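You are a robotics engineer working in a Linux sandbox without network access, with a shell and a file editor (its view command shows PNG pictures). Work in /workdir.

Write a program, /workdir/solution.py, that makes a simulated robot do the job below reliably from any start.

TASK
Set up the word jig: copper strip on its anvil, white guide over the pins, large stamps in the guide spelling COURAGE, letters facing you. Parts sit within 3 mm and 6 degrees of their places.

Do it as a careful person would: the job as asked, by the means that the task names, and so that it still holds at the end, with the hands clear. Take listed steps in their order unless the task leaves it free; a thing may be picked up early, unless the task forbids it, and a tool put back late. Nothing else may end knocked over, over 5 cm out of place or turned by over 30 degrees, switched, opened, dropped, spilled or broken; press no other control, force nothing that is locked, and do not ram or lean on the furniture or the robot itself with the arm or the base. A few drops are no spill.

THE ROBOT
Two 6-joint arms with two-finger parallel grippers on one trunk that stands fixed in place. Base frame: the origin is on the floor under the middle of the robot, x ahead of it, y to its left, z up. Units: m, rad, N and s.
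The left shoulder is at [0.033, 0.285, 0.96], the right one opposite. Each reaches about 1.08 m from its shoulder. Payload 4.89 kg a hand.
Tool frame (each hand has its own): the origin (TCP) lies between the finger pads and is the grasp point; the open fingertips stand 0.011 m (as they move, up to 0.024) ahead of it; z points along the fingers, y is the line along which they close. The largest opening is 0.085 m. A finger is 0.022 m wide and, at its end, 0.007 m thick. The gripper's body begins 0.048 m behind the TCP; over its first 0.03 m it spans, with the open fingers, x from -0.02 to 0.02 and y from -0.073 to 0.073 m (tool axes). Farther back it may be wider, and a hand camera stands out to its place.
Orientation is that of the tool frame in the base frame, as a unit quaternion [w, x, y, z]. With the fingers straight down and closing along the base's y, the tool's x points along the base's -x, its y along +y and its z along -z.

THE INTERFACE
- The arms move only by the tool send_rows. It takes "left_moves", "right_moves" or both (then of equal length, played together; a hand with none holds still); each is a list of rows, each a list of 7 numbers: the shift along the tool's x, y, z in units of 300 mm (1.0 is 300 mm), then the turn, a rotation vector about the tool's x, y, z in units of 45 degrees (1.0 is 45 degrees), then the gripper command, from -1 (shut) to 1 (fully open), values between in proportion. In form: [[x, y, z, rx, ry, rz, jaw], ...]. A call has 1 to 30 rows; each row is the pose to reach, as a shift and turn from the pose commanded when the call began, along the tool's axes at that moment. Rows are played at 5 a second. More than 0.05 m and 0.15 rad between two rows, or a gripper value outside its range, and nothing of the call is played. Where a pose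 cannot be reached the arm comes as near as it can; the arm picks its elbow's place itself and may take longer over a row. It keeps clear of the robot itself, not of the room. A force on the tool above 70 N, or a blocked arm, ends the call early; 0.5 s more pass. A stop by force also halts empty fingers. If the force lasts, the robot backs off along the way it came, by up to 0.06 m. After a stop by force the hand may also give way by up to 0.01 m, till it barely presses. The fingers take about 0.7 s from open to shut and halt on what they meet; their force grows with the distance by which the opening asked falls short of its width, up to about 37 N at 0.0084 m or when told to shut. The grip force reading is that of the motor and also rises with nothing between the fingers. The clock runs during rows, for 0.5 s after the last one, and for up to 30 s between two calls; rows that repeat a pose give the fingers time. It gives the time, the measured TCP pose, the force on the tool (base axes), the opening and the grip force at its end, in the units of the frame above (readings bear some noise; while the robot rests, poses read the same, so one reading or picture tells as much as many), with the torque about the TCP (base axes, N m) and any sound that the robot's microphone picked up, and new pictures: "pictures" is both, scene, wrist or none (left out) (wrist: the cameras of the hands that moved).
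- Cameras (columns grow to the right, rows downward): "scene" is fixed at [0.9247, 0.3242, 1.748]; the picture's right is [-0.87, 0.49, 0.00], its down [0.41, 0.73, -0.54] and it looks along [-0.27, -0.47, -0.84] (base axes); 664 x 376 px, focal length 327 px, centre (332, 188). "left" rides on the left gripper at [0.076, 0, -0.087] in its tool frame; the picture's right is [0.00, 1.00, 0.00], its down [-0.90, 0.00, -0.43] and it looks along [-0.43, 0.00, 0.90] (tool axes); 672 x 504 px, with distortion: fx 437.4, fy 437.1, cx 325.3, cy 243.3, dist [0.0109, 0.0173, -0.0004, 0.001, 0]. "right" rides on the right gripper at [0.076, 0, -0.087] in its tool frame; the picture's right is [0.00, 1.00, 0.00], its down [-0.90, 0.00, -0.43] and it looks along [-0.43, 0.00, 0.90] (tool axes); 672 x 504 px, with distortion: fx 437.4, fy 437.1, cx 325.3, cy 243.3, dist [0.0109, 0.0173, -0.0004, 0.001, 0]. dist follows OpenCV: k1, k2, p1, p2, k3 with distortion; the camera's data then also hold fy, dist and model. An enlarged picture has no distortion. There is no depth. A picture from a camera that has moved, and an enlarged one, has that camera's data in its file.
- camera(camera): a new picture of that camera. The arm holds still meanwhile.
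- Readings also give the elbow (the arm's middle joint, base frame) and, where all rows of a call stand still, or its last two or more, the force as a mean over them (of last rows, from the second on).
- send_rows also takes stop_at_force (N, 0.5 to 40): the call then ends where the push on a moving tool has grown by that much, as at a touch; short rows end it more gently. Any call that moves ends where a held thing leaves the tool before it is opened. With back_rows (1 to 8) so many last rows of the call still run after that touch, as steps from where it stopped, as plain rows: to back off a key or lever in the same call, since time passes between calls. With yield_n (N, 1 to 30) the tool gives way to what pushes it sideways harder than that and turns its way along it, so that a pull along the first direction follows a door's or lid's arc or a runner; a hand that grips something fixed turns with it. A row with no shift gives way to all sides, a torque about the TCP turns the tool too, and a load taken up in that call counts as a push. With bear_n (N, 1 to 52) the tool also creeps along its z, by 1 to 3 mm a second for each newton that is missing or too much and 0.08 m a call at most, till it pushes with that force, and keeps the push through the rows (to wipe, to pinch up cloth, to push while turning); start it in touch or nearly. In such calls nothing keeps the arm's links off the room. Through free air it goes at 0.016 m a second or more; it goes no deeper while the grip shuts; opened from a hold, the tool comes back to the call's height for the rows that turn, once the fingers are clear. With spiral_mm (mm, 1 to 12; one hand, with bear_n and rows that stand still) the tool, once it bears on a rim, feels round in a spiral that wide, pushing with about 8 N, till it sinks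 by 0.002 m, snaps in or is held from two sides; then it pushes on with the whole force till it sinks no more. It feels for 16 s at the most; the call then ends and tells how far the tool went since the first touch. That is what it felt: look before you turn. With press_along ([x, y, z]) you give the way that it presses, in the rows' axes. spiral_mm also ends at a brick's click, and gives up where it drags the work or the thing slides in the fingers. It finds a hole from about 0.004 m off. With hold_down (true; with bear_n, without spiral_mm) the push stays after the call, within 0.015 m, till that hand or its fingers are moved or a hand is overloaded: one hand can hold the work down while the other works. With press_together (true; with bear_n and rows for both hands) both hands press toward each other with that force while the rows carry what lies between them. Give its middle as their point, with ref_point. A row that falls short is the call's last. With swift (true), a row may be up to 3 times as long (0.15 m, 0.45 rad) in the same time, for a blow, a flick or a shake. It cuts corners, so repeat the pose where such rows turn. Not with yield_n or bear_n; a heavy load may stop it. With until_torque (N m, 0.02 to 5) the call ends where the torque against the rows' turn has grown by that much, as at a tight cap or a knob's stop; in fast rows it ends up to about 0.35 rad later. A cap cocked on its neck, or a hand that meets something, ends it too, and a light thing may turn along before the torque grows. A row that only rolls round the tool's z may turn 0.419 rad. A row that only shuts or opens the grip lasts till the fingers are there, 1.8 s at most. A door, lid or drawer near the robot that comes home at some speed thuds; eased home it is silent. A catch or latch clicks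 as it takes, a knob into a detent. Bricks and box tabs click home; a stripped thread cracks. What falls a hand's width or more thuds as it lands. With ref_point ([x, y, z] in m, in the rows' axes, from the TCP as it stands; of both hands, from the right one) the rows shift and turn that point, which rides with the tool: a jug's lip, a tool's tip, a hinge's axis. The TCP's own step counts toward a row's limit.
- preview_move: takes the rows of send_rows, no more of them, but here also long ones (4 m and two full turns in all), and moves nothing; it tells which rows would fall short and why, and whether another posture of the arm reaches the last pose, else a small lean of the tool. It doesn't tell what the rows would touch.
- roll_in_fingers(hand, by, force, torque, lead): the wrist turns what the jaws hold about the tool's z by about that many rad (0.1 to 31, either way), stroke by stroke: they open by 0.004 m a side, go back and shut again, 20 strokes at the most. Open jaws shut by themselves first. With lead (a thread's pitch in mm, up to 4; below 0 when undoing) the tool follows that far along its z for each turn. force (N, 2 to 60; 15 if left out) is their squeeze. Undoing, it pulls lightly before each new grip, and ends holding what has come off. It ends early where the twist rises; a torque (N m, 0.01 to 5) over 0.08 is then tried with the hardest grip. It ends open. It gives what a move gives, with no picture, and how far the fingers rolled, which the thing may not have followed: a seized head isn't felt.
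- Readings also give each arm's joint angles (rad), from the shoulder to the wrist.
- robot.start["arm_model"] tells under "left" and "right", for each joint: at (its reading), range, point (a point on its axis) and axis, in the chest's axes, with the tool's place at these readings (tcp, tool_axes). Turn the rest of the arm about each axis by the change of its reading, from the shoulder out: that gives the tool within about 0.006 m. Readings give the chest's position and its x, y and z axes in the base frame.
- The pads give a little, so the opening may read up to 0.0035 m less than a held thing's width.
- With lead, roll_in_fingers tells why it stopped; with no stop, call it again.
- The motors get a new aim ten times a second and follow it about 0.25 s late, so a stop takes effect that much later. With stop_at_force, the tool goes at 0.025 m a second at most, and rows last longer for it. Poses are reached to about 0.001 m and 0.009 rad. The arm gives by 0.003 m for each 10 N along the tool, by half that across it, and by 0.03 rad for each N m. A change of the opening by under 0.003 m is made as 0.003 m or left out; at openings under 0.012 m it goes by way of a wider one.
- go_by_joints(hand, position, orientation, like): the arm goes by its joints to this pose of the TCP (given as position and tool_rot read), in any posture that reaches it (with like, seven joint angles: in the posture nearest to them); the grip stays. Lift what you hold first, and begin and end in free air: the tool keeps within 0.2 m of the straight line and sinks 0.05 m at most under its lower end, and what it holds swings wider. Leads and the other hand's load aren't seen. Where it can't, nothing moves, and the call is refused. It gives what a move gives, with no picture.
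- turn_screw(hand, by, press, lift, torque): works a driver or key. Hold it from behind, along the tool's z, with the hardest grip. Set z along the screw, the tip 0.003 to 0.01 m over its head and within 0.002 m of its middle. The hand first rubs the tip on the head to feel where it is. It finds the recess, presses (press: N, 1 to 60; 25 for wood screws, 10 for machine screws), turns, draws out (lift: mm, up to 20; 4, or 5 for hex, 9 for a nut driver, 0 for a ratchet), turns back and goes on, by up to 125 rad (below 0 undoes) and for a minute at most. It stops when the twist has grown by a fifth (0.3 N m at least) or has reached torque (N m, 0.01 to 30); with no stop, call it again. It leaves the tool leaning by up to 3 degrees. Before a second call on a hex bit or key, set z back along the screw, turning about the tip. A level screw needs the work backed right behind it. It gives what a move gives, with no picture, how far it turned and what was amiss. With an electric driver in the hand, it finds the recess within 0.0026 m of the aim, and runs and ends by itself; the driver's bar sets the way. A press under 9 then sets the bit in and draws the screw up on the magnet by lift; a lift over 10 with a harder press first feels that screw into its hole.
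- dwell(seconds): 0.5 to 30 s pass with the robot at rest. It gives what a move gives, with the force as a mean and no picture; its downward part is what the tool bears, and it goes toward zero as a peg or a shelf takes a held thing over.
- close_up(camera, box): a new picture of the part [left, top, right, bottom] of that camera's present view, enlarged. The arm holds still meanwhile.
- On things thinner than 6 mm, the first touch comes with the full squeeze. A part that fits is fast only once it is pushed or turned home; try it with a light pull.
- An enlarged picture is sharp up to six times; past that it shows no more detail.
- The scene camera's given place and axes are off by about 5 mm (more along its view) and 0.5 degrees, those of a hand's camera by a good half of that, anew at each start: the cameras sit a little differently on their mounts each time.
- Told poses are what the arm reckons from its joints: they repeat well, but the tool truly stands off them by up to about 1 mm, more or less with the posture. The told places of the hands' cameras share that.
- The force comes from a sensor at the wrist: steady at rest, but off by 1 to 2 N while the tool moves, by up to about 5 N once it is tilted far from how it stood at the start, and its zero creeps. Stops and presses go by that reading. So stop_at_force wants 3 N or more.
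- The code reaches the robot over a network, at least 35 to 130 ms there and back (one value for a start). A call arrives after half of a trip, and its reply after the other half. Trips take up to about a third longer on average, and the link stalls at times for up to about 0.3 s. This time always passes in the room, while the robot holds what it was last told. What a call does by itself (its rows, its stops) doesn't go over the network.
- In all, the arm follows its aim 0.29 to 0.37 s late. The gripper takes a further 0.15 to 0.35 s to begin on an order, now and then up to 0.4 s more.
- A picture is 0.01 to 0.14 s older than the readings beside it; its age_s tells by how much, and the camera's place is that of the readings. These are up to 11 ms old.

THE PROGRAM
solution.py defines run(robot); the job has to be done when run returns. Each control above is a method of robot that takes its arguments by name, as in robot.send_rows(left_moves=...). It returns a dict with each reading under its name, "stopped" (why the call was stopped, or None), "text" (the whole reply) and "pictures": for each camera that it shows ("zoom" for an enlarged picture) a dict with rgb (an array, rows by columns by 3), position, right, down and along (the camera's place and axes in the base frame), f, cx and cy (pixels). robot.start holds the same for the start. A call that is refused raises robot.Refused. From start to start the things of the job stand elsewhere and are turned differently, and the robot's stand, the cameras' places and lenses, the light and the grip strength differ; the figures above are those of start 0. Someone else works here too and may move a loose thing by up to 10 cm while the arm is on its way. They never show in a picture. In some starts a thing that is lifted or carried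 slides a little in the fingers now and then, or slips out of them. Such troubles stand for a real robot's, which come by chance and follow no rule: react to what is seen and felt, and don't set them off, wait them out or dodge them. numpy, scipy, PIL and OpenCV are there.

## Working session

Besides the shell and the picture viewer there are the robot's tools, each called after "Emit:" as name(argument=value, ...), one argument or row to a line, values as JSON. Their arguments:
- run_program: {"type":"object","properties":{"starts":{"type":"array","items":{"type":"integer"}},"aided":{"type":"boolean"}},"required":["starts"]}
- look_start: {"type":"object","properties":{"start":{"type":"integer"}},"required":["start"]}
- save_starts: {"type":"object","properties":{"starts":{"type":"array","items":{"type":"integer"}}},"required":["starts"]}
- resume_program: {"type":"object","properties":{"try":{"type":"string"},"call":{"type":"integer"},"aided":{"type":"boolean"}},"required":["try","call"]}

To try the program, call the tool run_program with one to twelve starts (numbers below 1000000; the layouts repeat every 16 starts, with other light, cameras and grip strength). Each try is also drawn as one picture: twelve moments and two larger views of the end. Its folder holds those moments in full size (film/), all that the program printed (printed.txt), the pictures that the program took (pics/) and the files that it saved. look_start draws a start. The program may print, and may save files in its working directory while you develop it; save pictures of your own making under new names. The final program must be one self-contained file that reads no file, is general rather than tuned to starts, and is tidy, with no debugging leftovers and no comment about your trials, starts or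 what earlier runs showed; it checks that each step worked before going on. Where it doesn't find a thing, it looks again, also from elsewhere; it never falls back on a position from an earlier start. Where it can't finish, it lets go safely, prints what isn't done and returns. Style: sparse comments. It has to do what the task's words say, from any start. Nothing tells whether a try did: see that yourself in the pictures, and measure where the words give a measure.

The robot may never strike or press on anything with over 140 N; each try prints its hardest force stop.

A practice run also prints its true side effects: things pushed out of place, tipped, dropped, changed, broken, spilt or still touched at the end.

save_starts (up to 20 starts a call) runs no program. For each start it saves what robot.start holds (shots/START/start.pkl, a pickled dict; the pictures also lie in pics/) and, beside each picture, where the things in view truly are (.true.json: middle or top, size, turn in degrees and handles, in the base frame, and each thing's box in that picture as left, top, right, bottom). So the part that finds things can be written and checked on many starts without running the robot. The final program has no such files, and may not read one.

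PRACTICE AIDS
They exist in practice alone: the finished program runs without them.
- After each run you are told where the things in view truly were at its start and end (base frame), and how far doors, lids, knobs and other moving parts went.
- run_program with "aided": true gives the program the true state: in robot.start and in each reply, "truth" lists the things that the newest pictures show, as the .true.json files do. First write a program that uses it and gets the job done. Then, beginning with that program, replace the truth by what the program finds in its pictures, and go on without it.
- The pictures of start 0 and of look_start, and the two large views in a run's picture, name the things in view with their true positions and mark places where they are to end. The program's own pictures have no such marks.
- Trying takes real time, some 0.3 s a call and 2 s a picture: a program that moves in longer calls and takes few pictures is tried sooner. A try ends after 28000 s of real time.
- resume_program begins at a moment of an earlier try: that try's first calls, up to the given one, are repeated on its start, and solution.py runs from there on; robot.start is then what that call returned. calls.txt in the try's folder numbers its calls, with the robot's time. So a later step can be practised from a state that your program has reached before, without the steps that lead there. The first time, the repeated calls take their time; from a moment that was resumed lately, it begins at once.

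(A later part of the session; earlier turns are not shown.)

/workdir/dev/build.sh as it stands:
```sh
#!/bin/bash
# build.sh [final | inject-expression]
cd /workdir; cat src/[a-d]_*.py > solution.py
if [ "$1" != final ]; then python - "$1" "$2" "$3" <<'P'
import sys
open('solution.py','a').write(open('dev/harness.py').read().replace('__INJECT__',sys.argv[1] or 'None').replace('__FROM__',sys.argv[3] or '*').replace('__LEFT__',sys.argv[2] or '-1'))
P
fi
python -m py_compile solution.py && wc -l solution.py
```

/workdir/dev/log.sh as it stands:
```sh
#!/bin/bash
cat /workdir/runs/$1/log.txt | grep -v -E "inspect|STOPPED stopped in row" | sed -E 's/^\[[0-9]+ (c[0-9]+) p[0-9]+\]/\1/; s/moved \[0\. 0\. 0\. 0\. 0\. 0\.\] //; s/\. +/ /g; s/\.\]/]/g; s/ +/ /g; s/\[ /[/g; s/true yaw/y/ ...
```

```bash
cd /workdir && cat src/d_job.py
```

```text
# ---------------------------------------------------------------- the job

LANE = np.array([(112, 140), (57, 42)]) * MM  # parts travel between jig and racks: y and x of the bends
HANDY = 5  # a plan that costs less than this has room to spare
PERCHES = {STRIP: (9, 22, 37), GUIDE: (9, 25, 45, 62, 76), STAMP: ()}  # mm over the table, where it may lie flat
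SINKS = {STRIP: 3 * MM, GUIDE: 18 * MM, STAMP: 13 * MM}  # this near to its seat, a part is guided home
TIPPED = [shift(*edge + 11 * MM * Z) @ turn(Y * np.sign(edge[0]) * 42 * DEG) @ shift(*-edge)
          for edge in GUIDE.half * [(-1, 0, -1), (1, 0, -1)]]  # let go like this, the guide tips over and lies flat


def corners(shape, T):
    return apply(T, CORNERS * shape.half)


def at_rest(shape, goal):
    fallen = [goal @ inv(tipped) for tipped in TIPPED if shape is GUIDE]
    return max([goal, *fallen], key=lambda T: T[2, 2])


def offset(part, seat):
    """How far the part's worst corner is beside or above where the seat has it."""
    turns = QUARTERS[:1] if part.shape is STAMP else QUARTERS[::2]
    apart = np.array([corners(part.shape, part.T) - corners(part.shape, seat @ Q) for Q in turns])
    return np.linalg.norm(np.maximum(apart, (-1, -1, 0)), axis=2).max(1).min()


class Job:
    def __init__(self, robot):
        self.robot = robot
        self.arms = [Arm(robot, side) for side in ("right", "left")]
        self.table = Body(TABLE, shift(0.75, 0, TABLE_HEIGHT + BOARD.half[2]))
        self.board, self.jig = Body(BOARD), Body(JIG)
        self.fixed, self.parts = [], []
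        self.false_leads, self.dead_ends, self.site, self.setbacks = [], [], np.zeros(3), 0
        self.chance = np.random.default_rng(0)

    # ------------------------------------------------------------ what is known

    def known(self, without=None):
        return [body for body in self.fixed + self.parts if body is not without and not body.in_hand]

    def obstacles(self, without=None):
        return Obstacles([self.table, *self.known(without)])

    def part(self, shape, letter=None):
        return next((part for part in self.parts if part.shape is shape and part.letter == letter), None)

    def seat(self, shape):
        return self.jig.T @ (STRIP_SEAT if shape is STRIP else GUIDE_SEAT)

    def seated(self, shape):
        return self.part(shape) is not None and offset(self.part(shape), self.seat(shape)) < 2.7 * MM

    def word_seats(self):
        guide = self.seat(GUIDE)
        guide[:2, 3] = self.part(GUIDE).T[:2, 3]
        return [guide @ seat for seat in STAMP_SEATS]

    def own_seat(self, letter):
        return self.word_seats()[WORD.index(letter)]

    def rack_seats(self):
        return [self.board.T @ seat for seat in RACK_SEATS]

    def stamp_in(self, seat):
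        return next((part for part in self.known() if part.shape is STAMP and gap(part.T, seat)[0] < 7 * MM
                     and part.T[2, 2] > 0.98), None)

    def rows(self):
        return [self.rack_seats()[:4], self.rack_seats()[4:]] + ([self.word_seats()] if self.seated(GUIDE) else [])

    def built_in(self, part):
        """Whether the part is in its place with the next one on it."""
        if part.shape is STAMP or not (self.seated(part.shape) and self.seated(GUIDE)):
            return False
        return part.shape is STRIP or any(map(self.stamp_in, self.word_seats()))

    def settle(self, stamp, tolerance):
        """A hole tells the place of a stamp that stands in it better than a picture does."""
        for seat, Q in itertools.product(itertools.chain(*self.rows()), QUARTERS):
            distance, angle = gap(stamp.T, seat @ Q)
            if distance < tolerance and angle < 9 * DEG:
                stamp.T = seat @ Q

    def fallen_stamps(self):
        standing = [self.stamp_in(seat) for seat in itertools.chain(*self.rows())]
        return [part for part in self.parts if part.shape is STAMP and part not in standing]

    def lacks(self, shape):
        if shape is not STAMP:
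            return self.part(shape) is None
        unread = [stamp for stamp in self.fallen_stamps() if stamp.letter is None]
        return sum(self.part(STAMP, letter) is None for letter in WORD) > len(unread)

    def undone(self):
        left = [f"the {shape.name}" for shape in (STRIP, GUIDE) if not self.seated(shape)]
        for letter in WORD:
            stamp = self.part(STAMP, letter)
            if not (stamp and self.seated(GUIDE) and offset(stamp, self.own_seat(letter)) < 3 * MM):
                left.append(letter)
        return left

    # ------------------------------------------------------------ getting about

    def route(self, arm, start, target, margin, lowest=0.0):
        """Both ends of a move, raised just enough for the way between them to be clear."""
        obstacles = self.obstacles()
        moving = [Body(hand_shape(max(arm.opening, arm.asked)))] + ([arm.held] if arm.held else [])
        for level in np.arange(max(min(start[2, 3], target[2, 3]), lowest), 1.3, 4 * MM):
            ends = [shift(z=max(level - T[2, 3], 0)) @ T for T in (start, target)]
            way = itertools.chain(ends, arm.line(*ends, 8 * MM))
            if all(obstacles.gaps(body.shape, T @ body.T).min() > margin for T in way for body in moving):
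                return ends
        raise Trouble("there is no clear way")

    def travel(self, arm, target, opening):
        """Moves an empty hand, over everything, with the other arm out of the way."""
        for other in self.arms:
            if other is not arm and not other.is_at(other.parking, 0.01):
                self.park(other)
        self.fly(arm, target, opening)

    def park(self, arm):
        self.fly(arm, arm.parking, WIDE_OPEN)

    def fly(self, arm, target, opening):
        lowest = self.table.T[2, 3] + 0.13 if gap(arm.T, target)[0] > 0.03 else 0
        arm.move(shift(z=max(lowest - arm.T[2, 3], 0)) @ arm.T, 0.015)
        arm.asked = opening
        start, end = self.route(arm, arm.T, target, 15 * MM, lowest)
        arm.move(start)
        arm.move(end)
        arm.move(target, 0.015)
        if abs(arm.opening - opening) > 3 * MM:
            arm.set_opening(opening)

    def carry(self, arm, goal, optional=False):
        """Brings the held part to a clear height above that pose."""
        start, end = self.route(arm, arm.T, goal @ inv(arm.held.T), 7 * MM)
        if optional and not arm.reaches(end):
            return
        if not arm.feel(start, 9):
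            raise Trouble(f"the {arm.held.shape.name} doesn't come free")
        arm.move(end, 0.02)

    # ------------------------------------------------------------ looking

    def look(self, arm, zoom_on=None):
        """A picture whose pose is corrected by the fixed things in it."""
        view = arm.view()
        if self.fixed:
            marks = self.fixed + ([self.part(GUIDE)] if self.seated(GUIDE) else [])
            fit([view], marks, {view: looseness(0.8, 0.1)}, self.parts, 1.5 * MM)
            arm.error = inv(view.told) @ view.T
        if zoom_on is None:
            return view
        pixels = view.project(apply(inv(view.T @ view.mount.T), zoom_on))
        middle, half = (pixels.min(0) + pixels.max(0)) / 2, np.ptp(pixels, axis=0) / 2 + 20
        half = np.clip(max(half / (4, 3)), 20, 84) * np.array([4, 3])
        middle = np.clip(middle, half, (672, 504) - half)
        close = arm.view([*middle - half, *middle + half])
        close.T = view.T
        return close

    def arm_for(self, point):
        return self.arms[int(point[1] > 0.02)]

    def look_at(self, arm, point, yaw, distance, tilt=0, zoom_on=None):
        outward = unit((point - arm.points[0]) * (1, 1, 0))
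        aimed = turn(Z * yaw * DEG) @ turn(-Y * tilt * DEG) @ DOWN
        for lean, extra in itertools.product((0, 12, 24, 36), (0, 0.05)):
            T = (shift(*point) @ turn(np.cross(outward, Z) * lean * DEG) @ aimed
                 @ shift(*-apply(arm.mount.T, Z * (distance + extra))))
            if np.isfinite(arm.strain(T)) and self.obstacles().gaps(hand_shape(WIDE_OPEN), T).min() > 0.02:
                self.travel(arm, T, WIDE_OPEN)
                return [self.look(arm, zoom_on)]
        return []

    def look_over(self, arm, point, yaws=(0, 85)):
        change = self.chance.uniform(-30, 30) if self.setbacks > 1 else 0
        return [view for yaw in yaws for view in self.look_at(arm, point, change - arm.sign * yaw, 0.33)]

    def look_closely(self, arm, part):
        """Enlarged pictures of a part; of a stamp, two from either end."""
        ends = (np.arctan2(part.T[1, 2], part.T[0, 2]) / DEG + np.array([30, 150, 210, 330]) + 180) % 360 - 180
        aims = [(yaw, 12) for yaw in sorted(ends)] if part.shape is STAMP else [(25 * arm.sign, 0), (-75 * arm.sign, 0)]
        return [view for yaw, tilt in aims
                for view in self.look_at(arm, part.T[:3, 3], yaw, 0.24, tilt, corners(part.shape, part.T))]

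    def find_bench(self):
        """Finds the board and the jig and calibrates the hands' cameras; returns the pictures."""
        for arm in self.arms:
            self.park(arm)
        picture = self.robot.camera(camera="scene")["pictures"]["scene"]
        views = [View(picture, camera_pose(picture), Frame())]
        for yaws in ((0, 85), (-25, 55), (30, 110)):
            top = self.table.T[2, 3] + BOARD.half[2]
            rough = search_flat(views, BOARD, np.eye(4), top, (0.75, 0), (0.3, 0.45), 4 * MM)[0][1]
            views = []
            for arm in self.arms:
                own = self.look_over(arm, apply(rough, np.array([-0.01, 0.13 * arm.sign, 0])), yaws)
                arm.calibrate(own)
                views += own
            if self.fit_bench(views, rough):
                self.table.T = shift(*self.board.T[:3, 3])
                self.fixed, self.site = [self.board, self.jig], self.jig.T[:3, 3]
                return views
        raise Trouble("the jig can't be found")

    def fit_bench(self, views, rough):
        board, jig = self.board, self.jig
        T = search_flat(views, BOARD, np.eye(4), rough[2, 3] + BOARD.half[2], rough[:2, 3], (0.1, 0.1), 4 * MM)[0][1]
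        guesses = [T @ Q @ shift(z=z * MM) for Q in QUARTERS[::2] for z in (-8, 0, 8)]
        best_fit(views, board, guesses, looseness(5, (0, 0, 2)), [], 4 * MM)
        rise = BOARD.half[2] + JIG.half[2]
        top = board.T[2, 3] + rise + JIG.half[2]
        T = search_flat(views, JIG, np.eye(4), top, board.T[:2, 3], (0.1, 0.2), 2 * MM)[0][1]
        best_fit(views, jig, [T], looseness((3, 3, 0), (0, 0, 2)), [board])
        free = {board: looseness(2, (0, 0, 1)), jig: looseness((2, 2, 0), (0, 0, 1))}
        free |= {view: looseness(0.6, 0.1) for view in views} | {arm.mount: looseness(0.5, 0.2) for arm in self.arms}
        for _ in range(2):
            fit(views, [board, jig], free, priors={view: view.told for view in views})
            jig.T[2, 3] = board.T[2, 3] + rise
        return support(views, board, [jig]) > 0.45 and support(views, jig, [board]) > 0.4

    def follow_bench(self, views):
        """The board and the jig are loose: if one has moved, so has what it carries."""
        for body in self.fixed:
            riders = [part for part in self.parts if body is self.jig
                      and (np.abs((inv(body.T) @ part.T)[:2, 3]) < JIG.half[:2]).all()]
            before = {member: member.T for member in (body, *riders)}
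            old = [support(views, member, self.known(member)) for member in before]
            guesses = [body.T]
            if old[0] < 0.35:
                top = body.T[2, 3] + body.shape.half[2]
                found = search_flat(views, body.shape, np.eye(4), top, body.T[:2, 3], (0.12, 0.12), 3 * MM)
                guesses += [T for _, T in found]
            score = best_fit(views, body, guesses, looseness((3, 3, 0), (0, 0, 2)), self.known(body))
            for part in riders:
                part.T = body.T @ inv(before[body]) @ part.T
            if score < 0.4 or sum(support(views, member, self.known(member)) for member in before) < sum(old) + 0.1:
                for member, T in before.items():
                    member.T = T

    def confirm(self, views, part):
        """Refits a part; if the pictures show that it is gone, it is forgotten."""
        others = [body for body in self.fixed + self.parts if body is not part]
        if self.built_in(part) or sum(len(view.visible_edges(part, others)) for view in views) < 50:
            return True
        before, old = part.T, support(views, part, others)
        guesses = [before @ shift(*unit(part.shape.half) * step * MM) for step in (0, -3, 3, -7, 7)]
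        score = best_fit(views, part, guesses, looseness(2, 2), others, 2 * MM, before)
        if score < old + 0.03:
            part.T = before
        if score < 0.42 or not has_its_colour(views, part, others):
            self.parts.remove(part)
        elif part.shape is STAMP:
            read_stamp(views, part, others)
            self.settle(part, 4.5 * MM)
        return part in self.parts

    def inspect(self, seats):
        """Reads which stamps stand in a row of holes."""
        points = np.concatenate([corners(STAMP, seat) for seat in seats])
        middle = points.mean(0) + Z * 0.02
        views = [view for yaw in (-35, 35)
                 for view in self.look_at(self.arm_for(middle), middle, yaw, 0.22, 18, points)]
        if not views:
            return
        before = [self.stamp_in(seat) for seat in seats]
        stamps = [stamp or Body(STAMP, seat) for stamp, seat in zip(before, seats)]
        self.parts = [part for part in self.parts if part not in before]
        others = self.known() + [stamp for stamp in before if stamp]
        for stamp in stamps:
            stamp.letter = None
            guesses = [stamp.T @ shift(z=z * MM) for z in (0, 4, 9)]
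            score = best_fit(views, stamp, guesses, looseness((1, 1, 2), 2), others, 1.5 * MM, stamp.T)
            read_stamp(views, stamp, others)
            self.settle(stamp, 2.5 * MM)
            if score > (0.35 if stamp.letter else 0.55):
                self.parts.append(stamp)

    def find(self, shape, views, middle, span):
        """Searches the pictures for a loose part and takes a closer look at what they offer."""
        offers = self.candidates(shape, views, middle, span)[:3]
        return any(self.examine(part) for score, part in offers if score > 0.12)

    def odds(self, points):
        """Loose parts are more likely to be on the board than beside it."""
        beyond = (np.abs(apply(inv(self.board.T), points)) - BOARD.half)[..., :2].max(-1)
        return np.interp(beyond, (0, 0.03), (1, 0.45))

    @staticmethod
    def for_finding(shape, views, others):
        return views if shape is STRIP else [view.without(others) for view in views]

    def candidates(self, shape, views, middle, span):
        others, floor = self.known(), self.table.T[2, 3] - BOARD.half[2]
        views = self.for_finding(shape, views, others)
< truncated lines 302-355 >
...iews, point[:2], (0.13, 0.13))
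        for ahead, yaws in ((0.0, (-60, 20, 100, 170)), (0.06, (-110, -20, 60, 140))):
            if any(map(self.lacks, (STRIP, GUIDE, STAMP))):
                views = [view for arm in self.arms for view in
                         self.look_over(arm, apply(self.board.T, np.array([ahead, 0.16 * arm.sign, 0])), yaws)]
                self.take_stock(views, self.board.T[:2, 3], (0.22, 0.36))

    # ------------------------------------------------------------ handling

    def plan(self, part, goals, limit=np.inf):
        """The arm, grip and goal, of (cost, pose) pairs, that suit best; None if all cost more than the limit."""
        around, including = self.obstacles(part), self.obstacles()
        strains, best, choice = {}, limit, None

        def strain(arm, T):
            key = arm.side, np.rint(T[:3] * (20, 20, 20, 25)).astype(int).tobytes()
            if key not in strains:
                failures = sum(np.less(gap(T, end), (0.03, 8 * DEG)).all() for end in self.dead_ends)
                strains[key] = arm.strain(T) + 2 * failures + self.setbacks * self.chance.random() / 2
            return strains[key]

        for grip in grips(part):
            if grip.cost > best:
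                break
            T = part.T @ grip.T
            ways = [(grip.cost + cost + strain(arm, T) + strain(arm, goal @ grip.holding), arm, goal)
                    for arm in self.arms if grip.cost + strain(arm, T) < best for cost, goal in goals]
            ways = sorted((way for way in ways if way[0] < best), key=lambda way: way[0])
            if not ways:
                continue
            taking = (including.crowding(grip.opening, T) + around.crowding(grip.width, T)
                      + including.crowding(grip.opening, part.T @ shift(*grip.approach / 2) @ grip.T))
            for cost, arm, goal in ways:
                if cost + taking < best:
                    cost += taking + sum(around.crowding(grip.width + room, goal @ grip.holding)
                                         for room in (0, 9 * MM))
                    if cost < best:
                        best, choice = cost, (arm, grip, goal)
        return choice

    def pick(self, arm, part, grip):
        """False if a last look shows the part in a place that wants a new plan."""
        name, before = part.shape.name, part.T
        self.travel(arm, part.T @ shift(*grip.approach) @ grip.T, grip.opening)
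        if not self.confirm([self.look(arm)], part):
            raise Trouble(f"the {name} is no longer where it was")
        distance, angle = gap(before, part.T)
        if distance > 3 * MM or angle > 5 * DEG:
            return False
        if grip.touch:
            part.T = levelled(part.T)
        arm.move(part.T @ shift(*grip.approach) @ grip.T)
        target = part.T @ grip.T
        touched = not arm.feel(shift(z=-7 * MM * grip.touch) @ target, 4 if grip.touch else 8)
        if not arm.is_at(target, 3 * MM) and arm.T[2, 3] > target[2, 3]:
            raise Trouble(f"something is in the way of the fingers at the {name}")
        slack = (inv(arm.T) @ target)[:3, 3] * (not grip.touch)
        arm.squeeze(grip.touch and touched)
        if not -3.6 * MM < arm.opening - grip.width < 2 * MM:
            raise Trouble(f"the fingers didn't close on the {name}")
        part.T, part.in_hand = shift(slack[0], 0, slack[2]) @ inv(grip.holding), True
        arm.held, arm.held_width, arm.taken_at = part, grip.width, arm.T
        return True

    def refit_held(self, arm):
        """Measures how the part sits in the fingers, where it may have slid or turned."""
        part, view = arm.held, self.look(arm)
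        clamped = np.abs(part.T[1, :3]).round()
        pad = shift(z=fingertip(arm.opening) - 6 * MM)
        guesses = [shift(x * MM, 0, z * MM) @ pad @ turn(Y * angle * DEG) @ inv(pad) @ part.T
                   for x, z in ((0, 0), (0, 6), (0, -6), (7, 0), (-7, 0)) for angle in (0, -8, 8, -18, 18)]
        if part.shape is GUIDE:
            guesses += [part.T @ shift(y=y * MM) for y in (-18, 18)]
        before, loose = part.T, looseness(3 - 2.6 * clamped, 0.5 + 3.5 * clamped)
        if best_fit([view], part, guesses, loose, self.known(), 2 * MM, before) < 0.35:
            part.T = before
        return view

    def lift_guide(self, arm):
        """The guide may hang on a pin, where it binds unless it is level."""
        guide = arm.held
        here = arm.T @ guide.T
        level = levelled(here)
        if gap(here, level)[1] < 20 * DEG:
            rise = (apply(here, PIN_HOLES) - apply(level, PIN_HOLES))[:, 2].max()
            arm.feel(shift(z=rise) @ level @ inv(guide.T), 9)
        self.carry(arm, arm.T @ guide.T)
        self.refit_held(arm)

    def in_lane(self, T, side, y=None):
        """The pose moved sideways into the lane and, if y is given, along it to there."""
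        x, here = (inv(self.jig.T) @ T)[:2, 3]
        y = here if y is None else y
        return shift(*self.jig.T[:3, :2] @ (side * np.interp(abs(y), *LANE) - x, y - here)) @ T

    def follow_lane(self, arm, goal):
        """Carries the held part along the jig till it is abreast of the goal; tells the lane's side."""
        part, here = arm.held, arm.T @ arm.held.T
        (x, start), (_, end) = ((inv(self.jig.T) @ T)[:2, 3] for T in (here, goal))
        side = next((side for side in (1, 0) if x > -0.015 and all(
            np.isfinite(arm.strain(self.in_lane(T, side) @ inv(part.T))) for T in (here, goal))), -0.7)
        if abs(end - start) > 0.07:
            bends = [y for y in np.r_[LANE[0], -LANE[0]] if (y - start) * (end - y) > 0]
            for y in sorted([start, *bends], key=lambda y: abs(y - start)):
                self.carry(arm, self.in_lane(here, side, y), optional=True)
        return side

    def place(self, arm, goal):
        part, side = arm.held, self.follow_lane(arm, goal)
        for nudge in np.array([0, 0, 2.5, -2.5, 5, -5]) * MM:
            tool = goal @ inv(part.T)
            above = self.route(arm, tool, tool, 7 * MM)[0] @ part.T
            beside = self.in_lane(above, side)
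            self.carry(arm, beside if arm.reaches(beside @ inv(part.T)) else above)
            view = self.refit_held(arm)
            if part.shape is GUIDE and gap(goal, self.seat(GUIDE))[0] < MM:
                if not (self.confirm([view], self.part(STRIP)) and self.seated(STRIP)):
                    raise Trouble("the strip has left the anvil")
            if not self.can_place(arm, goal):
                raise Trouble(f"the {part.shape.name} has slid too far in the fingers")
            target = shift(*nudge * unit(np.cross(tool[:3, 1], Z))) @ goal
            self.carry(arm, target)
            arm.feel(shift(z=-3 * MM) @ target @ inv(part.T), 8)
            if (arm.T @ part.T - goal)[2, 3] < SINKS[part.shape]:
                self.let_go(arm)
                part.T = at_rest(part.shape, goal)
                return
        raise Trouble(f"the {part.shape.name} doesn't go into its place")

    def can_place(self, arm, goal):
        tool = shift(z=SINKS[arm.held.shape] / 2) @ goal @ inv(arm.held.T)
        return arm.reaches(tool) and np.isfinite(self.obstacles().crowding(arm.opening + 3 * MM, tool))

    def let_go(self, arm):
        part, arm.held = arm.held, None
        if part:
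            part.T, part.in_hand = arm.T @ part.T, False
        if arm.asked == 0:
            arm.set_opening(max(arm.opening, EMPTY) + 9 * MM)
        across = arm.T[:3, 1]
        arm.feel(shift(*0.032 * unit(Z - across * across[2])) @ arm.T, 20)

    def transfer(self, part, goals, limit=np.inf):
        """Moves a part to one of the goals and looks at it there; False if there is no way to."""
        choice = self.plan(part, goals, limit)
        if choice is None:
            return False
        arm, grip, goal = choice
        try:
            if not self.pick(arm, part, grip):
                return True
            if part.shape is GUIDE:
                self.lift_guide(arm)
            self.place(arm, goal)
        except Trouble:
            self.dead_ends.append(arm.T)
            raise
        finally:
            self.site = arm.T[:3, 3]
        if not self.confirm(self.look_closely(arm, part) if part.shape is STRIP else [self.look(arm)], part):
            raise Trouble(f"the {part.shape.name} isn't where it was put")
        return True

    def free_holes(self, near):
        seats = [seat for seat in self.rack_seats() if not self.stamp_in(seat)]
        return sorted(seats, key=lambda seat: gap(seat, near)[0])

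    def free_spots(self, shape, near):
        """Poses in which a part may be laid down on the board with room around it, nearest first."""
        if shape is STRIP:
            return [self.board.T @ STRIP_RESTS @ Q for Q in QUARTERS[::2]]
        height = BOARD.half[2] + np.abs(shape.lying[2, :3]) @ shape.half
        spots = [self.board.T @ shift(x * MM, y * MM, height) @ turn(Z * yaw * DEG) @ shape.lying
                 for x in (-45, 10, 65) for y in range(-200, 201, 50) for yaw in range(0, 360, 90)]
        obstacles = Obstacles([body for body in self.known() if gap(body.T, near)[0] > 0])
        roomy = [T for T in spots if obstacles.gaps(shape, T)[1:].min() > 14 * MM
                 and (np.abs(corners(shape, inv(self.board.T) @ T)[:, :2]) < BOARD.half[:2]).all()]
        return sorted(roomy, key=lambda T: gap(T, near)[0])

    def stand_up(self, stamp):
        """Stands a stamp in a rack or in its own hole, by way of a handier place on the board if that is safer."""
        upright = [seat @ Q for seat in self.free_holes(stamp.T)[:3] for Q in QUARTERS]
        goals = [(gap(T, stamp.T)[0] + (0.2 * gap(T, self.jig.T)[1] if stamp.letter else 0), T) for T in upright]
        if stamp not in self.fallen_stamps():
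            goals = [(cost, T) for cost, T in goals if gap(T, stamp.T)[1] > 1 or gap(T, self.jig.T)[1] < 1]
        elif stamp.letter and self.seated(GUIDE) and not self.stamp_in(self.own_seat(stamp.letter)):
            goals.append((-0.7, self.own_seat(stamp.letter)))
        if not (self.transfer(stamp, goals, HANDY + 0.5 * (1 + self.setbacks))
                or self.transfer(stamp, self.handy_spots(stamp, upright)) or self.transfer(stamp, goals)):
            raise Trouble("there is no way to take a stamp")
        for seats in self.rows():
            if stamp in map(self.stamp_in, seats):
                self.inspect(seats)

    def handy_spots(self, stamp, holes):
        """Goals on the board from which the stamp is easily stood in one of these holes."""
        here, handy = stamp.T, []
        for stamp.T in self.free_spots(STAMP, here):
            if len(handy) < 4 and abs(stamp.T[0, 2]) < 0.5 and self.plan(stamp, [(0, T) for T in holes], HANDY):
                handy.append(stamp.T)
        stamp.T = here
        return [(0, T @ Q) for T in handy for Q in QUARTERS]

    def put_on_jig(self, shape):
        part = self.part(shape)
        if not self.transfer(part, [(0, self.seat(shape) @ Q) for Q in QUARTERS[::2]]):
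            self.put_aside(part)

    def put_aside(self, part):
        spots = [T for T in self.free_spots(part.shape, part.T) if offset(part, T) > 0.01][:4]
        tipped = [(3, T @ lean) for T in spots for lean in TIPPED if part.shape is GUIDE]
        if not self.transfer(part, [(0, T) for T in spots] + tipped):
            raise Trouble(f"there is no way to take the {part.shape.name}")

    def guide_is_in_the_way(self):
        guide, strip = self.part(GUIDE), self.part(STRIP)
        places = [self.seat(STRIP)] + ([strip.T] if strip else [])
        return guide and any(Obstacles([guide]).gaps(STRIP, shift(z=z) @ T).min() < 3 * MM
                             for T in places for z in (0, 0.02, 0.04))

    def step(self):
        if not self.seated(STRIP) and self.guide_is_in_the_way():
            return self.put_aside(self.part(GUIDE))
        for shape in (STRIP, GUIDE):
            if self.lacks(shape):
                raise Trouble(f"the {shape.name} isn't in sight")
            if not self.seated(shape):
                return self.put_on_jig(shape)
        letter = self.undone()[0]
        stamp, seat = self.part(STAMP, letter), self.own_seat(letter)
        strays = self.fallen_stamps() + [other for other in [self.stamp_in(seat)] if other not in (None, stamp)]
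        if strays:
            self.stand_up(strays[0])
        elif stamp is None:
            raise Trouble(f"the stamp {letter} isn't in sight")
        elif not self.transfer(stamp, [(0, seat)]):
            self.stand_up(stamp)

    def set_down(self, arm):
        """Puts the held part in a free hole or on a free spot."""
        part, here = arm.held, arm.T @ arm.held.T
        goals = self.free_spots(part.shape, here)
        if part.shape is STAMP:
            goals = [T @ Q for T in self.free_holes(here) + goals for Q in QUARTERS]
        goals.sort(key=lambda T: round(gap(T, here)[1]))
        for goal in goals:
            if self.can_place(arm, goal) and np.isfinite(arm.strain(goal @ inv(part.T))):
                return self.place(arm, goal)

    def take_back(self, arm):
        self.carry(arm, arm.taken_at @ arm.held.T)
        arm.feel(arm.taken_at, 5)

    def empty_hands(self):
        for arm in self.arms:
            for attempt in (self.set_down, self.take_back):
                with contextlib.suppress(Trouble, self.robot.Refused):
                    if arm.held:
                        attempt(arm)
            if arm.asked == 0:
                self.let_go(arm)
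        self.parts = [part for part in self.parts if not part.in_hand]

    def work(self):
        unsure = False
        for _ in range(90):
            try:
                if not self.fixed:
                    self.take_stock(self.find_bench(), self.board.T[:2, 3], (0.22, 0.36))
                elif unsure:
                    self.look_round(self.site)
                unsure, left = False, len(self.undone())
                if left:
                    self.step()
                if len(self.undone()) < left:
                    self.setbacks, self.dead_ends = 0, []
                if not self.undone():
                    self.inspect(self.word_seats())
                    if not self.undone():
                        return
            except (Trouble, self.robot.Refused) as trouble:
                print(f"Setback: {trouble}.")
                unsure, self.setbacks = True, self.setbacks + 1
                self.empty_hands()
                if self.setbacks > 11:
                    return


def run(robot):
    job = Job(robot)
    try:
        job.work()
    except Exception as error:
        print(f"Stopped: {error!r}.")
        job.empty_hands()
    for arm in job.arms:
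        with contextlib.suppress(Trouble, robot.Refused):
            job.park(arm)
    left = job.undone()
    print(f"Not in place: {', '.join(left)}." if left else f"The jig is set up for {WORD}.")
```

```bash
cd /workdir && dev/build.sh None 7 none && cat dev/harness.py | head -120 && sed -n 125,140p runs/034_start107/calls.txt
```

```text
1660 solution.py


# ======== DEV HARNESS
import pickle, time as _time, traceback
def drops(**p):
    def f(seed, n, part):
        rng = np.random.default_rng([seed, n]); j = _S['job']; here = [a for a in j.arms if a.held][0].T @ part.T
        seat = j.own_seat(part.letter) if part.letter else j.jig.T
        length = np.abs(seat - here)[:2, 3].sum() + {STAMP: 0.085, STRIP: 0.14, GUIDE: 0.09}[part.shape]
        if j.setbacks == 0 and rng.random() < p.get(part.shape.name, 0): return rng.uniform(0.03, length)
    return f
INJECT = __INJECT__
_S = dict(truth=[], time=0.0, pics=0, dumps=[], job=None, lifts=0, calls=0)
_LOG = open('log.txt', 'w')
np.set_printoptions(suppress=True, linewidth=200, precision=1, legacy='1.25')
def log(*a): print(f"[{_S['time']:.0f} c{_S['calls']} p{_S['pics']}]", *a, file=_LOG, flush=True)
_NAMES = {'strip': ('copper strip',), 'guide': ('stamp guide',), 'stamp': ('large letter stamp', 'spare letter stamp'), 'jig': ('word jig',)}
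def _err(shape, T):
    c = [o for o in _S['truth'] if o['name'] in _NAMES.get(shape.name, ())]
    d = twist(T); mine = f"{(d[:3]/MM).round(0)} r{(d[3:]/DEG).round(0)}"
    if not c: return mine
    o = min(c, key=lambda o: np.linalg.norm(T[:3, 3] - o['centre']))
    return f"{mine} err{((T[:3,3]-o['centre'])/MM).round(1)} true yaw {o['yaw']} tilt {o['tilt']}"
class _Robot:
    def __init__(s, r): s._r = r; s.start = r.start; s.Refused = r.Refused
    def __getattr__(s, n):
        f = getattr(s._r, n)
        def g(**k):
            r = f(**k); _S['calls'] += 1
            _S['time'] = r.get('time', _S['time'])
            if r.get('pictures'):
                _S['pics'] += 1
                if 'truth' in r: _S['truth'] = r['truth']; _S['recent'] = (_S.get('recent', []) + [r['truth']])[-6:]
            if r.get('stopped') and 'as was asked' not in r['stopped']: log('STOPPED', r['stopped'])
            if n == 'send_rows' and ('short' in r['text'] or 'reach' in r['text']): log('TEXT', [l[:200] for l in r['text'].split('\n') if 'short' in l or 'reach' in l])
            return r
        return g
def _snap(b): return dict(shape=b.shape.name, T=b.T.copy(), in_hand=b.in_hand, letter=b.letter)
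def _vsnap(v): return dict(pic=getattr(v, 'pic', None), T=v.T.copy(), told=v.told, mount=v.mount.T.copy(), opening=getattr(v, 'opening', None), f=v.f, centre=v.centre)
def _dump(tag, views, body, **k):
    j = _S['job']; _S['dumps'].append(dict(tag=tag, views=[_vsnap(v) for v in views], body=body, known=[_snap(b) for b in j.fixed + j.parts], truth=_S['truth'], recent=_S.get('recent'), calls=_S['calls'], **k))
def _wrap(cls, name):
    def deco(f):
        old = getattr(cls, name); setattr(cls, name, lambda *a, **k: f(old, *a, **k))
    return deco
@_wrap(Arm, 'view')
def _(old, arm, *a):
    v = old(arm, *a); v.pic = _S['pics']; v.opening = arm.opening; return v
@_wrap(Job, 'find_bench')
def _(old, j):
    _S['job'] = j; v = old(j)
    log('bench', _err(JIG, j.jig.T @ shift(z=0.0255)), 'support', round(support(v, j.board, [j.jig]), 2), round(support(v, j.jig, [j.board]), 2), [(twist(inv(a.told_mount) @ a.mount.T) / np.repeat([MM, DEG], 3)) for a in j.arms]); return v
@_wrap(Job, 'confirm')
def _(old, j, views, part):
    _S['reads'] = []; b = _snap(part); n = sum(len(v.visible_edges(part, j.known(part))) for v in views); s0 = support(views, part, j.known(part)); r = old(j, views, part)
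    _dump('confirm', views, b, after=_snap(part))
    log(' confirm', part.shape.name, part.letter or '', r, f"n{n} s{s0:.2f}>{support(views, part, j.known(part)):.2f}", 'moved', (twist(inv(b['T']) @ part.T) / np.repeat([MM, DEG], 3)), _err(part.shape, part.T), *_S['reads']); return r
@_wrap(Job, 'inspect')
def _(old, j, seats):
    _S['reads'] = []; old(j, seats)
    log('inspect', ' '.join(_S['reads']), '=>', [(s.letter, round(twist(inv(t) @ s.T)[5] / DEG), round(offset(s, t) / MM, 1)) if s else None for s, t in ((j.stamp_in(t), t) for t in seats)])
_read = read_stamp
def read_stamp(views, stamp, others):
    tops = [(i, p) for i, p in filter(None, [patch(v, stamp, others, 37.5 * Z, -Y, -X, 44) for v in views]) if p > 14]
    m = sorted(((np.average([cv2.matchTemplate(i, g, cv2.TM_CCOEFF_NORMED).max() for i, _ in tops], weights=[p * p for _, p in tops]), k[0]) for k, g in GLYPHS.items()), reverse=True) if tops else [(0, '-')]
    s = support(views, stamp, others); b = _snap(stamp); r = _read(views, stamp, others); _dump('read', views, b, after=_snap(stamp), score=m[0][0])
    _S.setdefault('reads', []).append(f"{m[0][1]}:{m[0][0]:.2f}/s{s:.2f}"); return r
@_wrap(Job, 'examine')
def _(old, j, part):
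    _S['reads'] = []; T = part.T; r = old(j, part)
    log(' examine', part.shape.name, part.letter or '', r, ' '.join(_S['reads']), 'from', (T[:3, 3] / MM).round(), 'to', _err(part.shape, part.T), 'axis', (part.T[:3, 2 if part.shape is STAMP else 1] * 100).round()); return r
@_wrap(Job, 'find')
def _(old, j, shape, views, middle, span):
    _dump('find', views, None, shape=shape.name, middle=middle, span=span); t = _time.time(); r = old(j, shape, views, middle, span)
    r or log('find', shape.name, r, f"{_time.time()-t:.0f}s"); return r
_best, _locate = best_fit, locate
def best_fit(*a, **k):
    _S['score'] = _best(*a, **k); return _S['score']
def locate(views, body, others, loose):
    b = _snap(body); r = _locate(views, body, others, loose)
    if loose[0] < 4 * MM: _dump('close', views, b, after=_snap(body), score=r); _S.setdefault('reads', []).append(f'fit{r:.2f}')
    return r
@_wrap(Job, 'plan')
def _(old, j, part, goals, limit=np.inf):
    t = _time.time(); r = old(j, part, goals, limit)
    if limit == HANDY: return r
    if r:
        arm, g, goal = r; T = part.T @ g.T
        log('plan', part.shape.name, part.letter or '', arm.side, f"cost {g.cost:.1f} open {g.opening/MM:.0f} depth {np.linalg.norm(g.approach)/MM-12:.0f} z", (T[:3, 2] * 100).round(), 'cam', (T[:3, 0] * 100).round(), 'tip', (inv(part.T) @ T @ shift(z=fingertip(g.width)))[:3, 3] / MM, 'goal', (goal[:3, 3] / MM).round(), f"{_time.time()-t:.1f}s")
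    else: log('plan', part.shape.name, 'none', f"{_time.time()-t:.1f}s")
    return r
@_wrap(Job, 'refit_held')
def _(old, j, arm):
    b = _snap(arm.held); v = old(j, arm); _dump('held', [v], b, after=_snap(arm.held), tool=arm.T)
    log(' held', arm.held.shape.name, f"jig{len(v.visible_edges(j.jig, j.fixed + j.parts))}/{support([v], j.jig, j.fixed + j.parts):.2f} s{_S['score']:.2f} w{arm.opening/MM:.1f} moved", twist(inv(b['T']) @ arm.held.T) / np.repeat([MM, DEG], 3), _err(arm.held.shape, arm.T @ arm.held.T)); return v
@_wrap(Arm, 'feel')
def _(old, arm, target, force):
    r = old(arm, target, force)
    if not r: log('  felt', force, 'short by', (arm.T - target)[:3, 3] / MM)
    return r
@_wrap(Job, 'pick')
def _(old, j, arm, part, grip):
    r = old(j, arm, part, grip)
    if r:
        _S['lifts'] += 1; _S['dist'] = 0
        _S['drop_at'] = INJECT(_S['seed'], _S['lifts'], part) if INJECT else None
    return r
@_wrap(Arm, 'play')
def _(old, arm, poses, **k):
    if arm.held and _S.get('drop_at') is not None:
        last = arm.T
        for i, T in enumerate(poses):
            _S['dist'] += gap(last, T)[0]; last = T
            if _S['dist'] > _S['drop_at']:
                _S['drop_at'] = None; log('INJECTED DROP', arm.held.shape.name)
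                if i: old(arm, poses[:i], **k)
                held, arm.held = arm.held, None
                if held.shape is STAMP:
                    a = np.random.default_rng([_S['seed'], _S['calls']]).uniform(0, 2 * np.pi); R = turn(np.array([np.cos(a), np.sin(a), 0]) * 0.11)
                    poses = [shift(*T[:3, 3]) @ R @ shift(*-T[:3, 3]) @ T for T in poses]; old(arm, poses[i:i + 1] * 2)
125 282.5 s send_rows
126 286.0 s send_rows
127 286.0 s close_up
128 287.6 s send_rows
129 288.9 s send_rows
130 290.8 s send_rows
131 293.3 s send_rows
132 295.2 s send_rows
133 296.3 s send_rows
134 296.3 s close_up
135 299.7 s send_rows
136 300.8 s send_rows
137 300.9 s close_up
138 304.3 s send_rows
139 305.4 s send_rows
140 305.4 s close_up
```

Emit:
resume_program(
  try="034_start107",
  call=133,
  aided=true,
)

```text
start 107: the program ran to its end; ended at 756 s after 201 calls; force stops 0; side effects: none; picture: runs/036_start107/film.png
truly, at the start (base frame, m): copper strip middle [0.79, -0.108, 0.822], turned -90.0 degrees; stamp guide middle [0.895, 0.1, 0.821], turned -90.0 degrees; large letter stamp middle [0.88, 0.324, 0.846], turned -90.0 degrees; large letter stamp middle [0.88, -0.092, 0.846], turned -90.0 degrees; large letter stamp middle [0.88, -0.156, 0.846], turned -90.0 degrees; large letter stamp middle [0.88, -0.124, 0.846], turned -90.0 degrees; large letter stamp middle [0.88, 0.356, 0.846], turned -90.0 degrees; large letter stamp middle [0.88, 0.26, 0.846], turned -90.0 degrees; large letter stamp middle [0.88, 0.292, 0.846], turned -90.0 degrees
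truly, at the end (base frame, m): copper strip middle [0.795, 0.1, 0.838], turned -90.0 degrees; stamp guide middle [0.795, 0.1, 0.857], turned -90.0 degrees; large letter stamp middle [0.88, 0.324, 0.846], turned -90.0 degrees; large letter stamp middle [0.88, -0.092, 0.846], turned -90.0 degrees; large letter stamp middle [0.88, -0.156, 0.846], turned -90.0 degrees; large letter stamp middle [0.88, -0.124, 0.846], turned -90.0 degrees; large letter stamp middle [0.88, 0.356, 0.846], turned -90.0 degrees; large letter stamp middle [0.88, 0.26, 0.846], turned -90.0 degrees; large letter stamp middle [0.88, 0.292, 0.846], turned -90.0 degrees; word jig middle [0.795, 0.1, 0.842], turned -90.0 degrees; blue work board middle [0.835, 0.1, 0.815], turned -90.0 degrees; spare letter stamp middle [0.88, -0.06, 0.846], turned -90.0 degrees; silverware drawer middle [0.905, 0.1, 0.674], slid to 0.0 (shut 0.0, open 0.33); small letter stamp middle [1.02, 0.171, 0.803], turned -82.0 degrees; small letter stamp middle [1.015, 0.203, 0.803], turned -96.0 degrees; heart stamp middle [1.045, 0.143, 0.803], turned -87.0 degrees
truly, parts that move: silverware drawer slides from 0 (shut) to 330 (open) mm: 0 at the start, 0 to 0 on the way, 0 at the end; tool drawer slides from 0 (shut) to 330 (open) mm: 0 at the start, 0 to 0 on the way, 0 at the end; silver blank length turns from 0 (shut) to 75 (open) degrees: 0 at the start, 0 to 0 on the way, 0 at the end
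Setback: the guide is no longer where it was.
Setback: the guide isn't where it was put.
Setback: the guide slipped out of the fingers.
enough
```

```bash
cd /workdir && dev/log.sh 036 | cut -c1-220 | head -70
```

```text
cat: /workdir/runs/036/log.txt: No such file or directory
```

View /workdir/runs/036_start107/film.png

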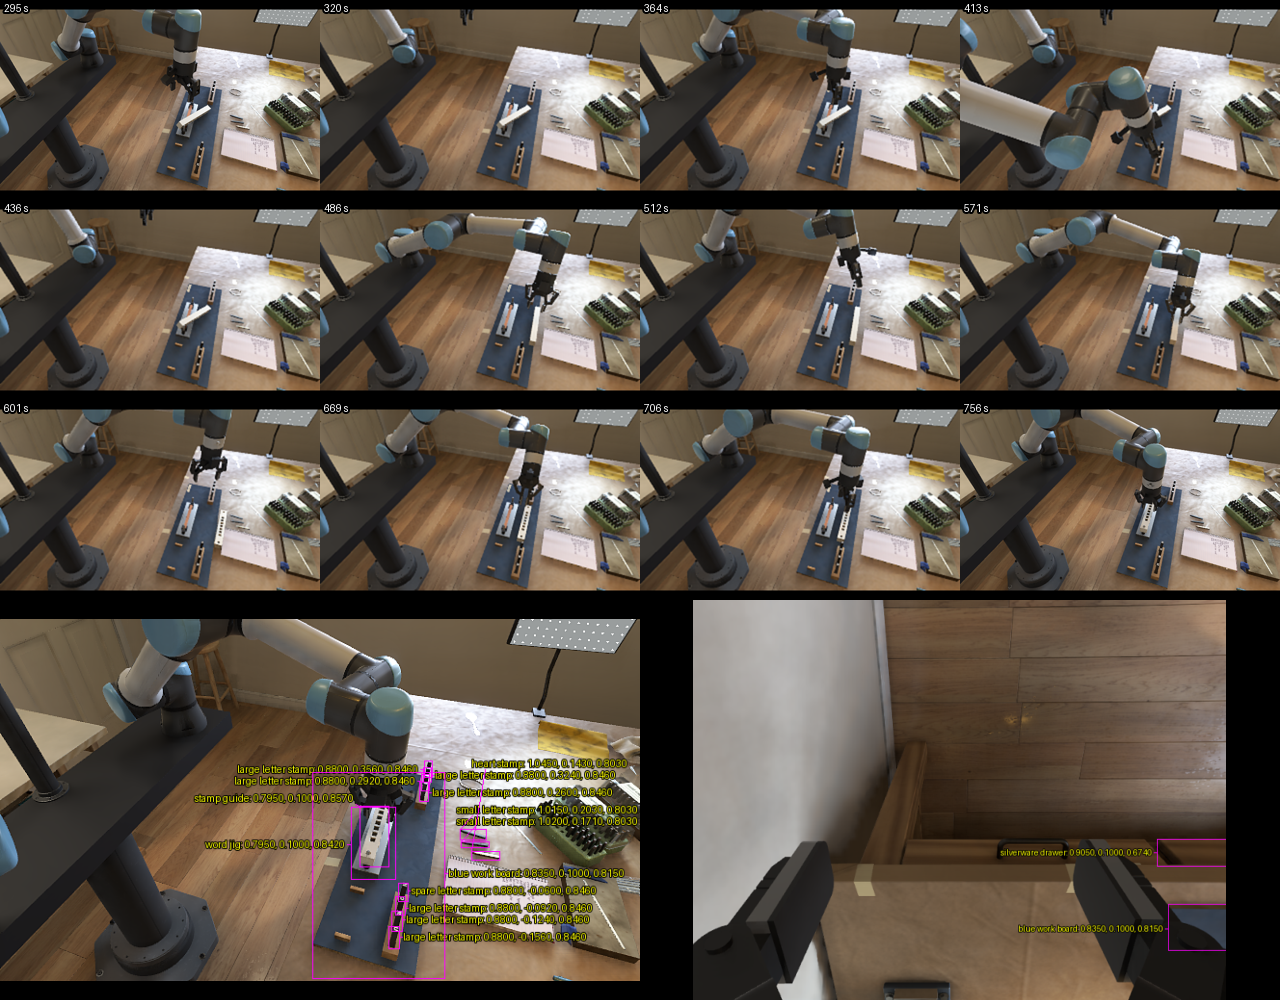

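```bash
cd /workdir && dev/log.sh 036_start107 | cut -c1-240 | head -70
```

```text
c22 bench [795 101 840] r[0 -0 -0] err[0.2 0.8 -1.8] y -90.0 tilt 0 support 0.66 0.4 [array([0.2, 2.9, -0.7, -0.1, -0.1, 0.3]), array([-1 , 0.1, 0.1, 0.3, 0.3, -0.3])]
c22 candidates guide 0.53@2 0.38@46 0.12@97 0.12@84
c30 examine guide True fit0.93 from [825 101 844] to [825 101 844] r[126 -23 88] err[0.8 1.2 -1.8] y 61.0 tilt 72 axis [-47 -86 18]
c30 candidates strip 0.59@3 0.37@229 0.16@46 0.13@69
c38 examine strip True fit0.89 from [795 102 836] to [795 103 835] r[-0 1 -0] err[0.4 2.8 -2.8] y -90.0 tilt 0 axis [0 100 -1]
c58 plan guide none 2.3s
c58 plan guide right cost 0.7 open 42 depth 18 z [9 61 -79] cam [58 61 54] tip [4.8 -17.4 -0 ] goal [912 101 837] 2.0s
c64 confirm guide True n104 s0.76>0.90 moved [1.1 1.2 0.1 -0.1 -0.3 0.3] [825 100 845] r[126 -24 88] err[0.7 0 -0.6] y 61.0 tilt 72
c70 held guide jig67/0.75 s0.81 w24.0 moved [-2.1 -0.1 -0.2 -0.4 0.1 0.5] [824 100 894] r[111 -31 110] err[0.2 -0 -2.7] y 59.0 tilt 89
c73 held guide jig70/0.78 s0.59 w24.0 moved [-1.2 -1.1 0.2 -0.1 -0.1 -0.3] [853 102 913] r[64 0 168] err[1.6 1.2 -1.9] y 89.0 tilt 138
c78 confirm guide True n245 s0.36>0.55 moved [-2.2 0.8 -1 0.7 -3.9 -0.3] [903 100 818] r[6 1 180] err[-17.4 0.1 -6.3] y 90.0 tilt 90
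c78 plan guide left cost 0.6 open 48 depth 18 z [-7 -35 -93] cam [-2 94 -35] tip [-0 -0 -2.2] goal [795 101 855] 0.7s
c86 confirm guide False n260 s0.05>0.13 moved [0.9 0.1 -0.7 0.9 0.4 0.6] [902 100 817] r[-6 -3 -179] err[-18.3 -0.1 -7 ] y 90.0 tilt 90
[489 c86] >>> Setback: the guide is no longer where it was.
c100 bench s0.65 [0 0] s0.81 [0 0]
c100 candidates guide 0.72@2 0.55@27 0.37@23 0.14@46
c109 examine guide True fit0.94 from [921 101 822] to [921 101 822] r[-0 90 0] err[0.8 1 -2.2] y 90.0 tilt 90 axis [-1 100 0]
c109 confirm strip True n627 s0.72>0.85 moved [-0.2 -1.3 0.3 0.2 1.8 0.2] [795 102 835] r[-0 3 0] err[0.2 1.5 -2.5] y -90.0 tilt 0
c109 plan guide none 1.6s
c109 plan guide left cost 0.6 open 42 depth 18 z [1 -50 -87] cam [1 -87 50] tip [-2.5 0 -0 ] goal [912 101 837] 1.5s
c113 confirm guide True n120 s0.90>0.90 [921 101 822] r[-0 90 0] err[0.8 1 -2.2] y 90.0 tilt 90
c118 held guide jig100/0.76 s0.83 w24.0 moved [0.2 -0 0.1 0.3 0 -0.3] [922 101 829] r[-1 90 0] err[0.6 0.7 -2.5] y 90.0 tilt 90
c121 held guide jig73/0.71 s0.81 w24.0 moved [1 -0 0 -0 0 -0.9] [852 100 862] r[-0 42 -0] err[1 0.5 -2.1] y 91.0 tilt 138
c127 confirm guide False n285 s0.12>0.12 [900 101 819] r[0 0 0] err[-47.6 -1.1 6.7] y 88.0 tilt 0
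[587 c127] >>> Setback: the guide isn't where it was put.
c140 bench s0.76 [0 0] s0.69 [0 0]
c140 candidates guide 0.46@3 0.15@48 0.13@107 0.11@79
c149 examine guide True fit0.78 from [949 103 810] to [949 102 810] r[-0 0 -2] err[1.1 0.3 -2 ] y 88.0 tilt 0 axis [3 100 -0]
c149 confirm strip True n696 s0.83>0.83 [795 102 835] r[-0 3 0] err[0.2 1.5 -2.5] y -90.0 tilt 0
c149 plan guide left cost 1.1 open 48 depth 13 z [-2 -62 -79] cam [-2 -79 62] tip [-0 -17.4 5.8] goal [795 101 855] 0.8s
c150 TEXT ['left hand out of reach, approached as far as the arm can: row 19 (row 19: joint 3 at its end (1 is at the shoulder); short by 0.003 m and 0.052 rad)']
c150 lag left 27 rows [17 49.3] [937 111 933]
c151 TEXT ['left hand out of reach, approached as far as the arm can: row 3 (row 3: joint 3 at its end (1 is at the shoulder); short by 0.004 m and 0.105 rad)']
c151 lag left 9 rows [14.3 36.9] [938 108 932]
c154 confirm guide True n208 s0.71>0.76 moved [-0.3 0.1 0.6 1.1 0.4 0.1] [949 102 811] r[1 1 -2] err[0.8 0.4 -1.4] y 88.0 tilt 0
c160 held guide jig48/0.74 s0.74 w30.0 moved [0.1 -0.7 -1.6 -0.6 0.1 0.1] [949 101 827] r[-0 0 -2] err[1.2 0.4 -3 ] y 88.0 tilt 1
[665 c161] >>> Setback: the guide slipped out of the fingers.
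c172 bench s0.77 [0 0] s0.65 [0 0]
c172 candidates guide 0.62@2 0.38@37 0.27@32 0.24@41
c180 examine guide True fit0.85 from [874 103 819] to [874 103 820] r[0 0 -1] err[-0.1 0.9 -1.4] y 89.0 tilt 0 axis [1 100 0]
c180 confirm strip True n522 s0.83>0.83 [795 102 835] r[-0 3 0] err[0.2 1.5 -2.5] y -90.0 tilt 0
c180 plan guide left cost 0.6 open 48 depth 18 z [-1 -17 -98] cam [-1 -98 17] tip [-0 0 -4.1] goal [795 101 855] 0.4s
c184 confirm guide True n226 s0.77>0.84 moved [0 0 -0.4 -0 1.5 -0 ] [874 103 819] r[-0 2 -1] err[-0.1 0.9 -1.7] y 89.0 tilt 0
c191 held guide jig102/0.79 s0.82 w30.0 moved [0 0.2 -0 -0.1 0.1 0.1] [875 103 827] r[0 0 -1] err[0.4 0.6 -2.2] y 89.0 tilt 1
c196 held guide jig203/0.71 s0.76 w30.0 moved [-0.2 -0.2 -1.4 -0.1 -0.2 0.1] [853 102 901] r[-1 0 -180] err[0.9 0.5 -1.5] y -90.0 tilt 1
c196 confirm strip True n130 s0.83>0.83 [795 102 835] r[-0 3 0] err[0.2 1.5 -2.5] y -90.0 tilt 0
c201 confirm guide True n226 s0.78>0.78 [795 101 855] r[-0 -0 180] err[0.2 0.8 -2.3] y -90.0 tilt 0
[756 c201] >>> enough
c201 end 503s real, cpu 135
```

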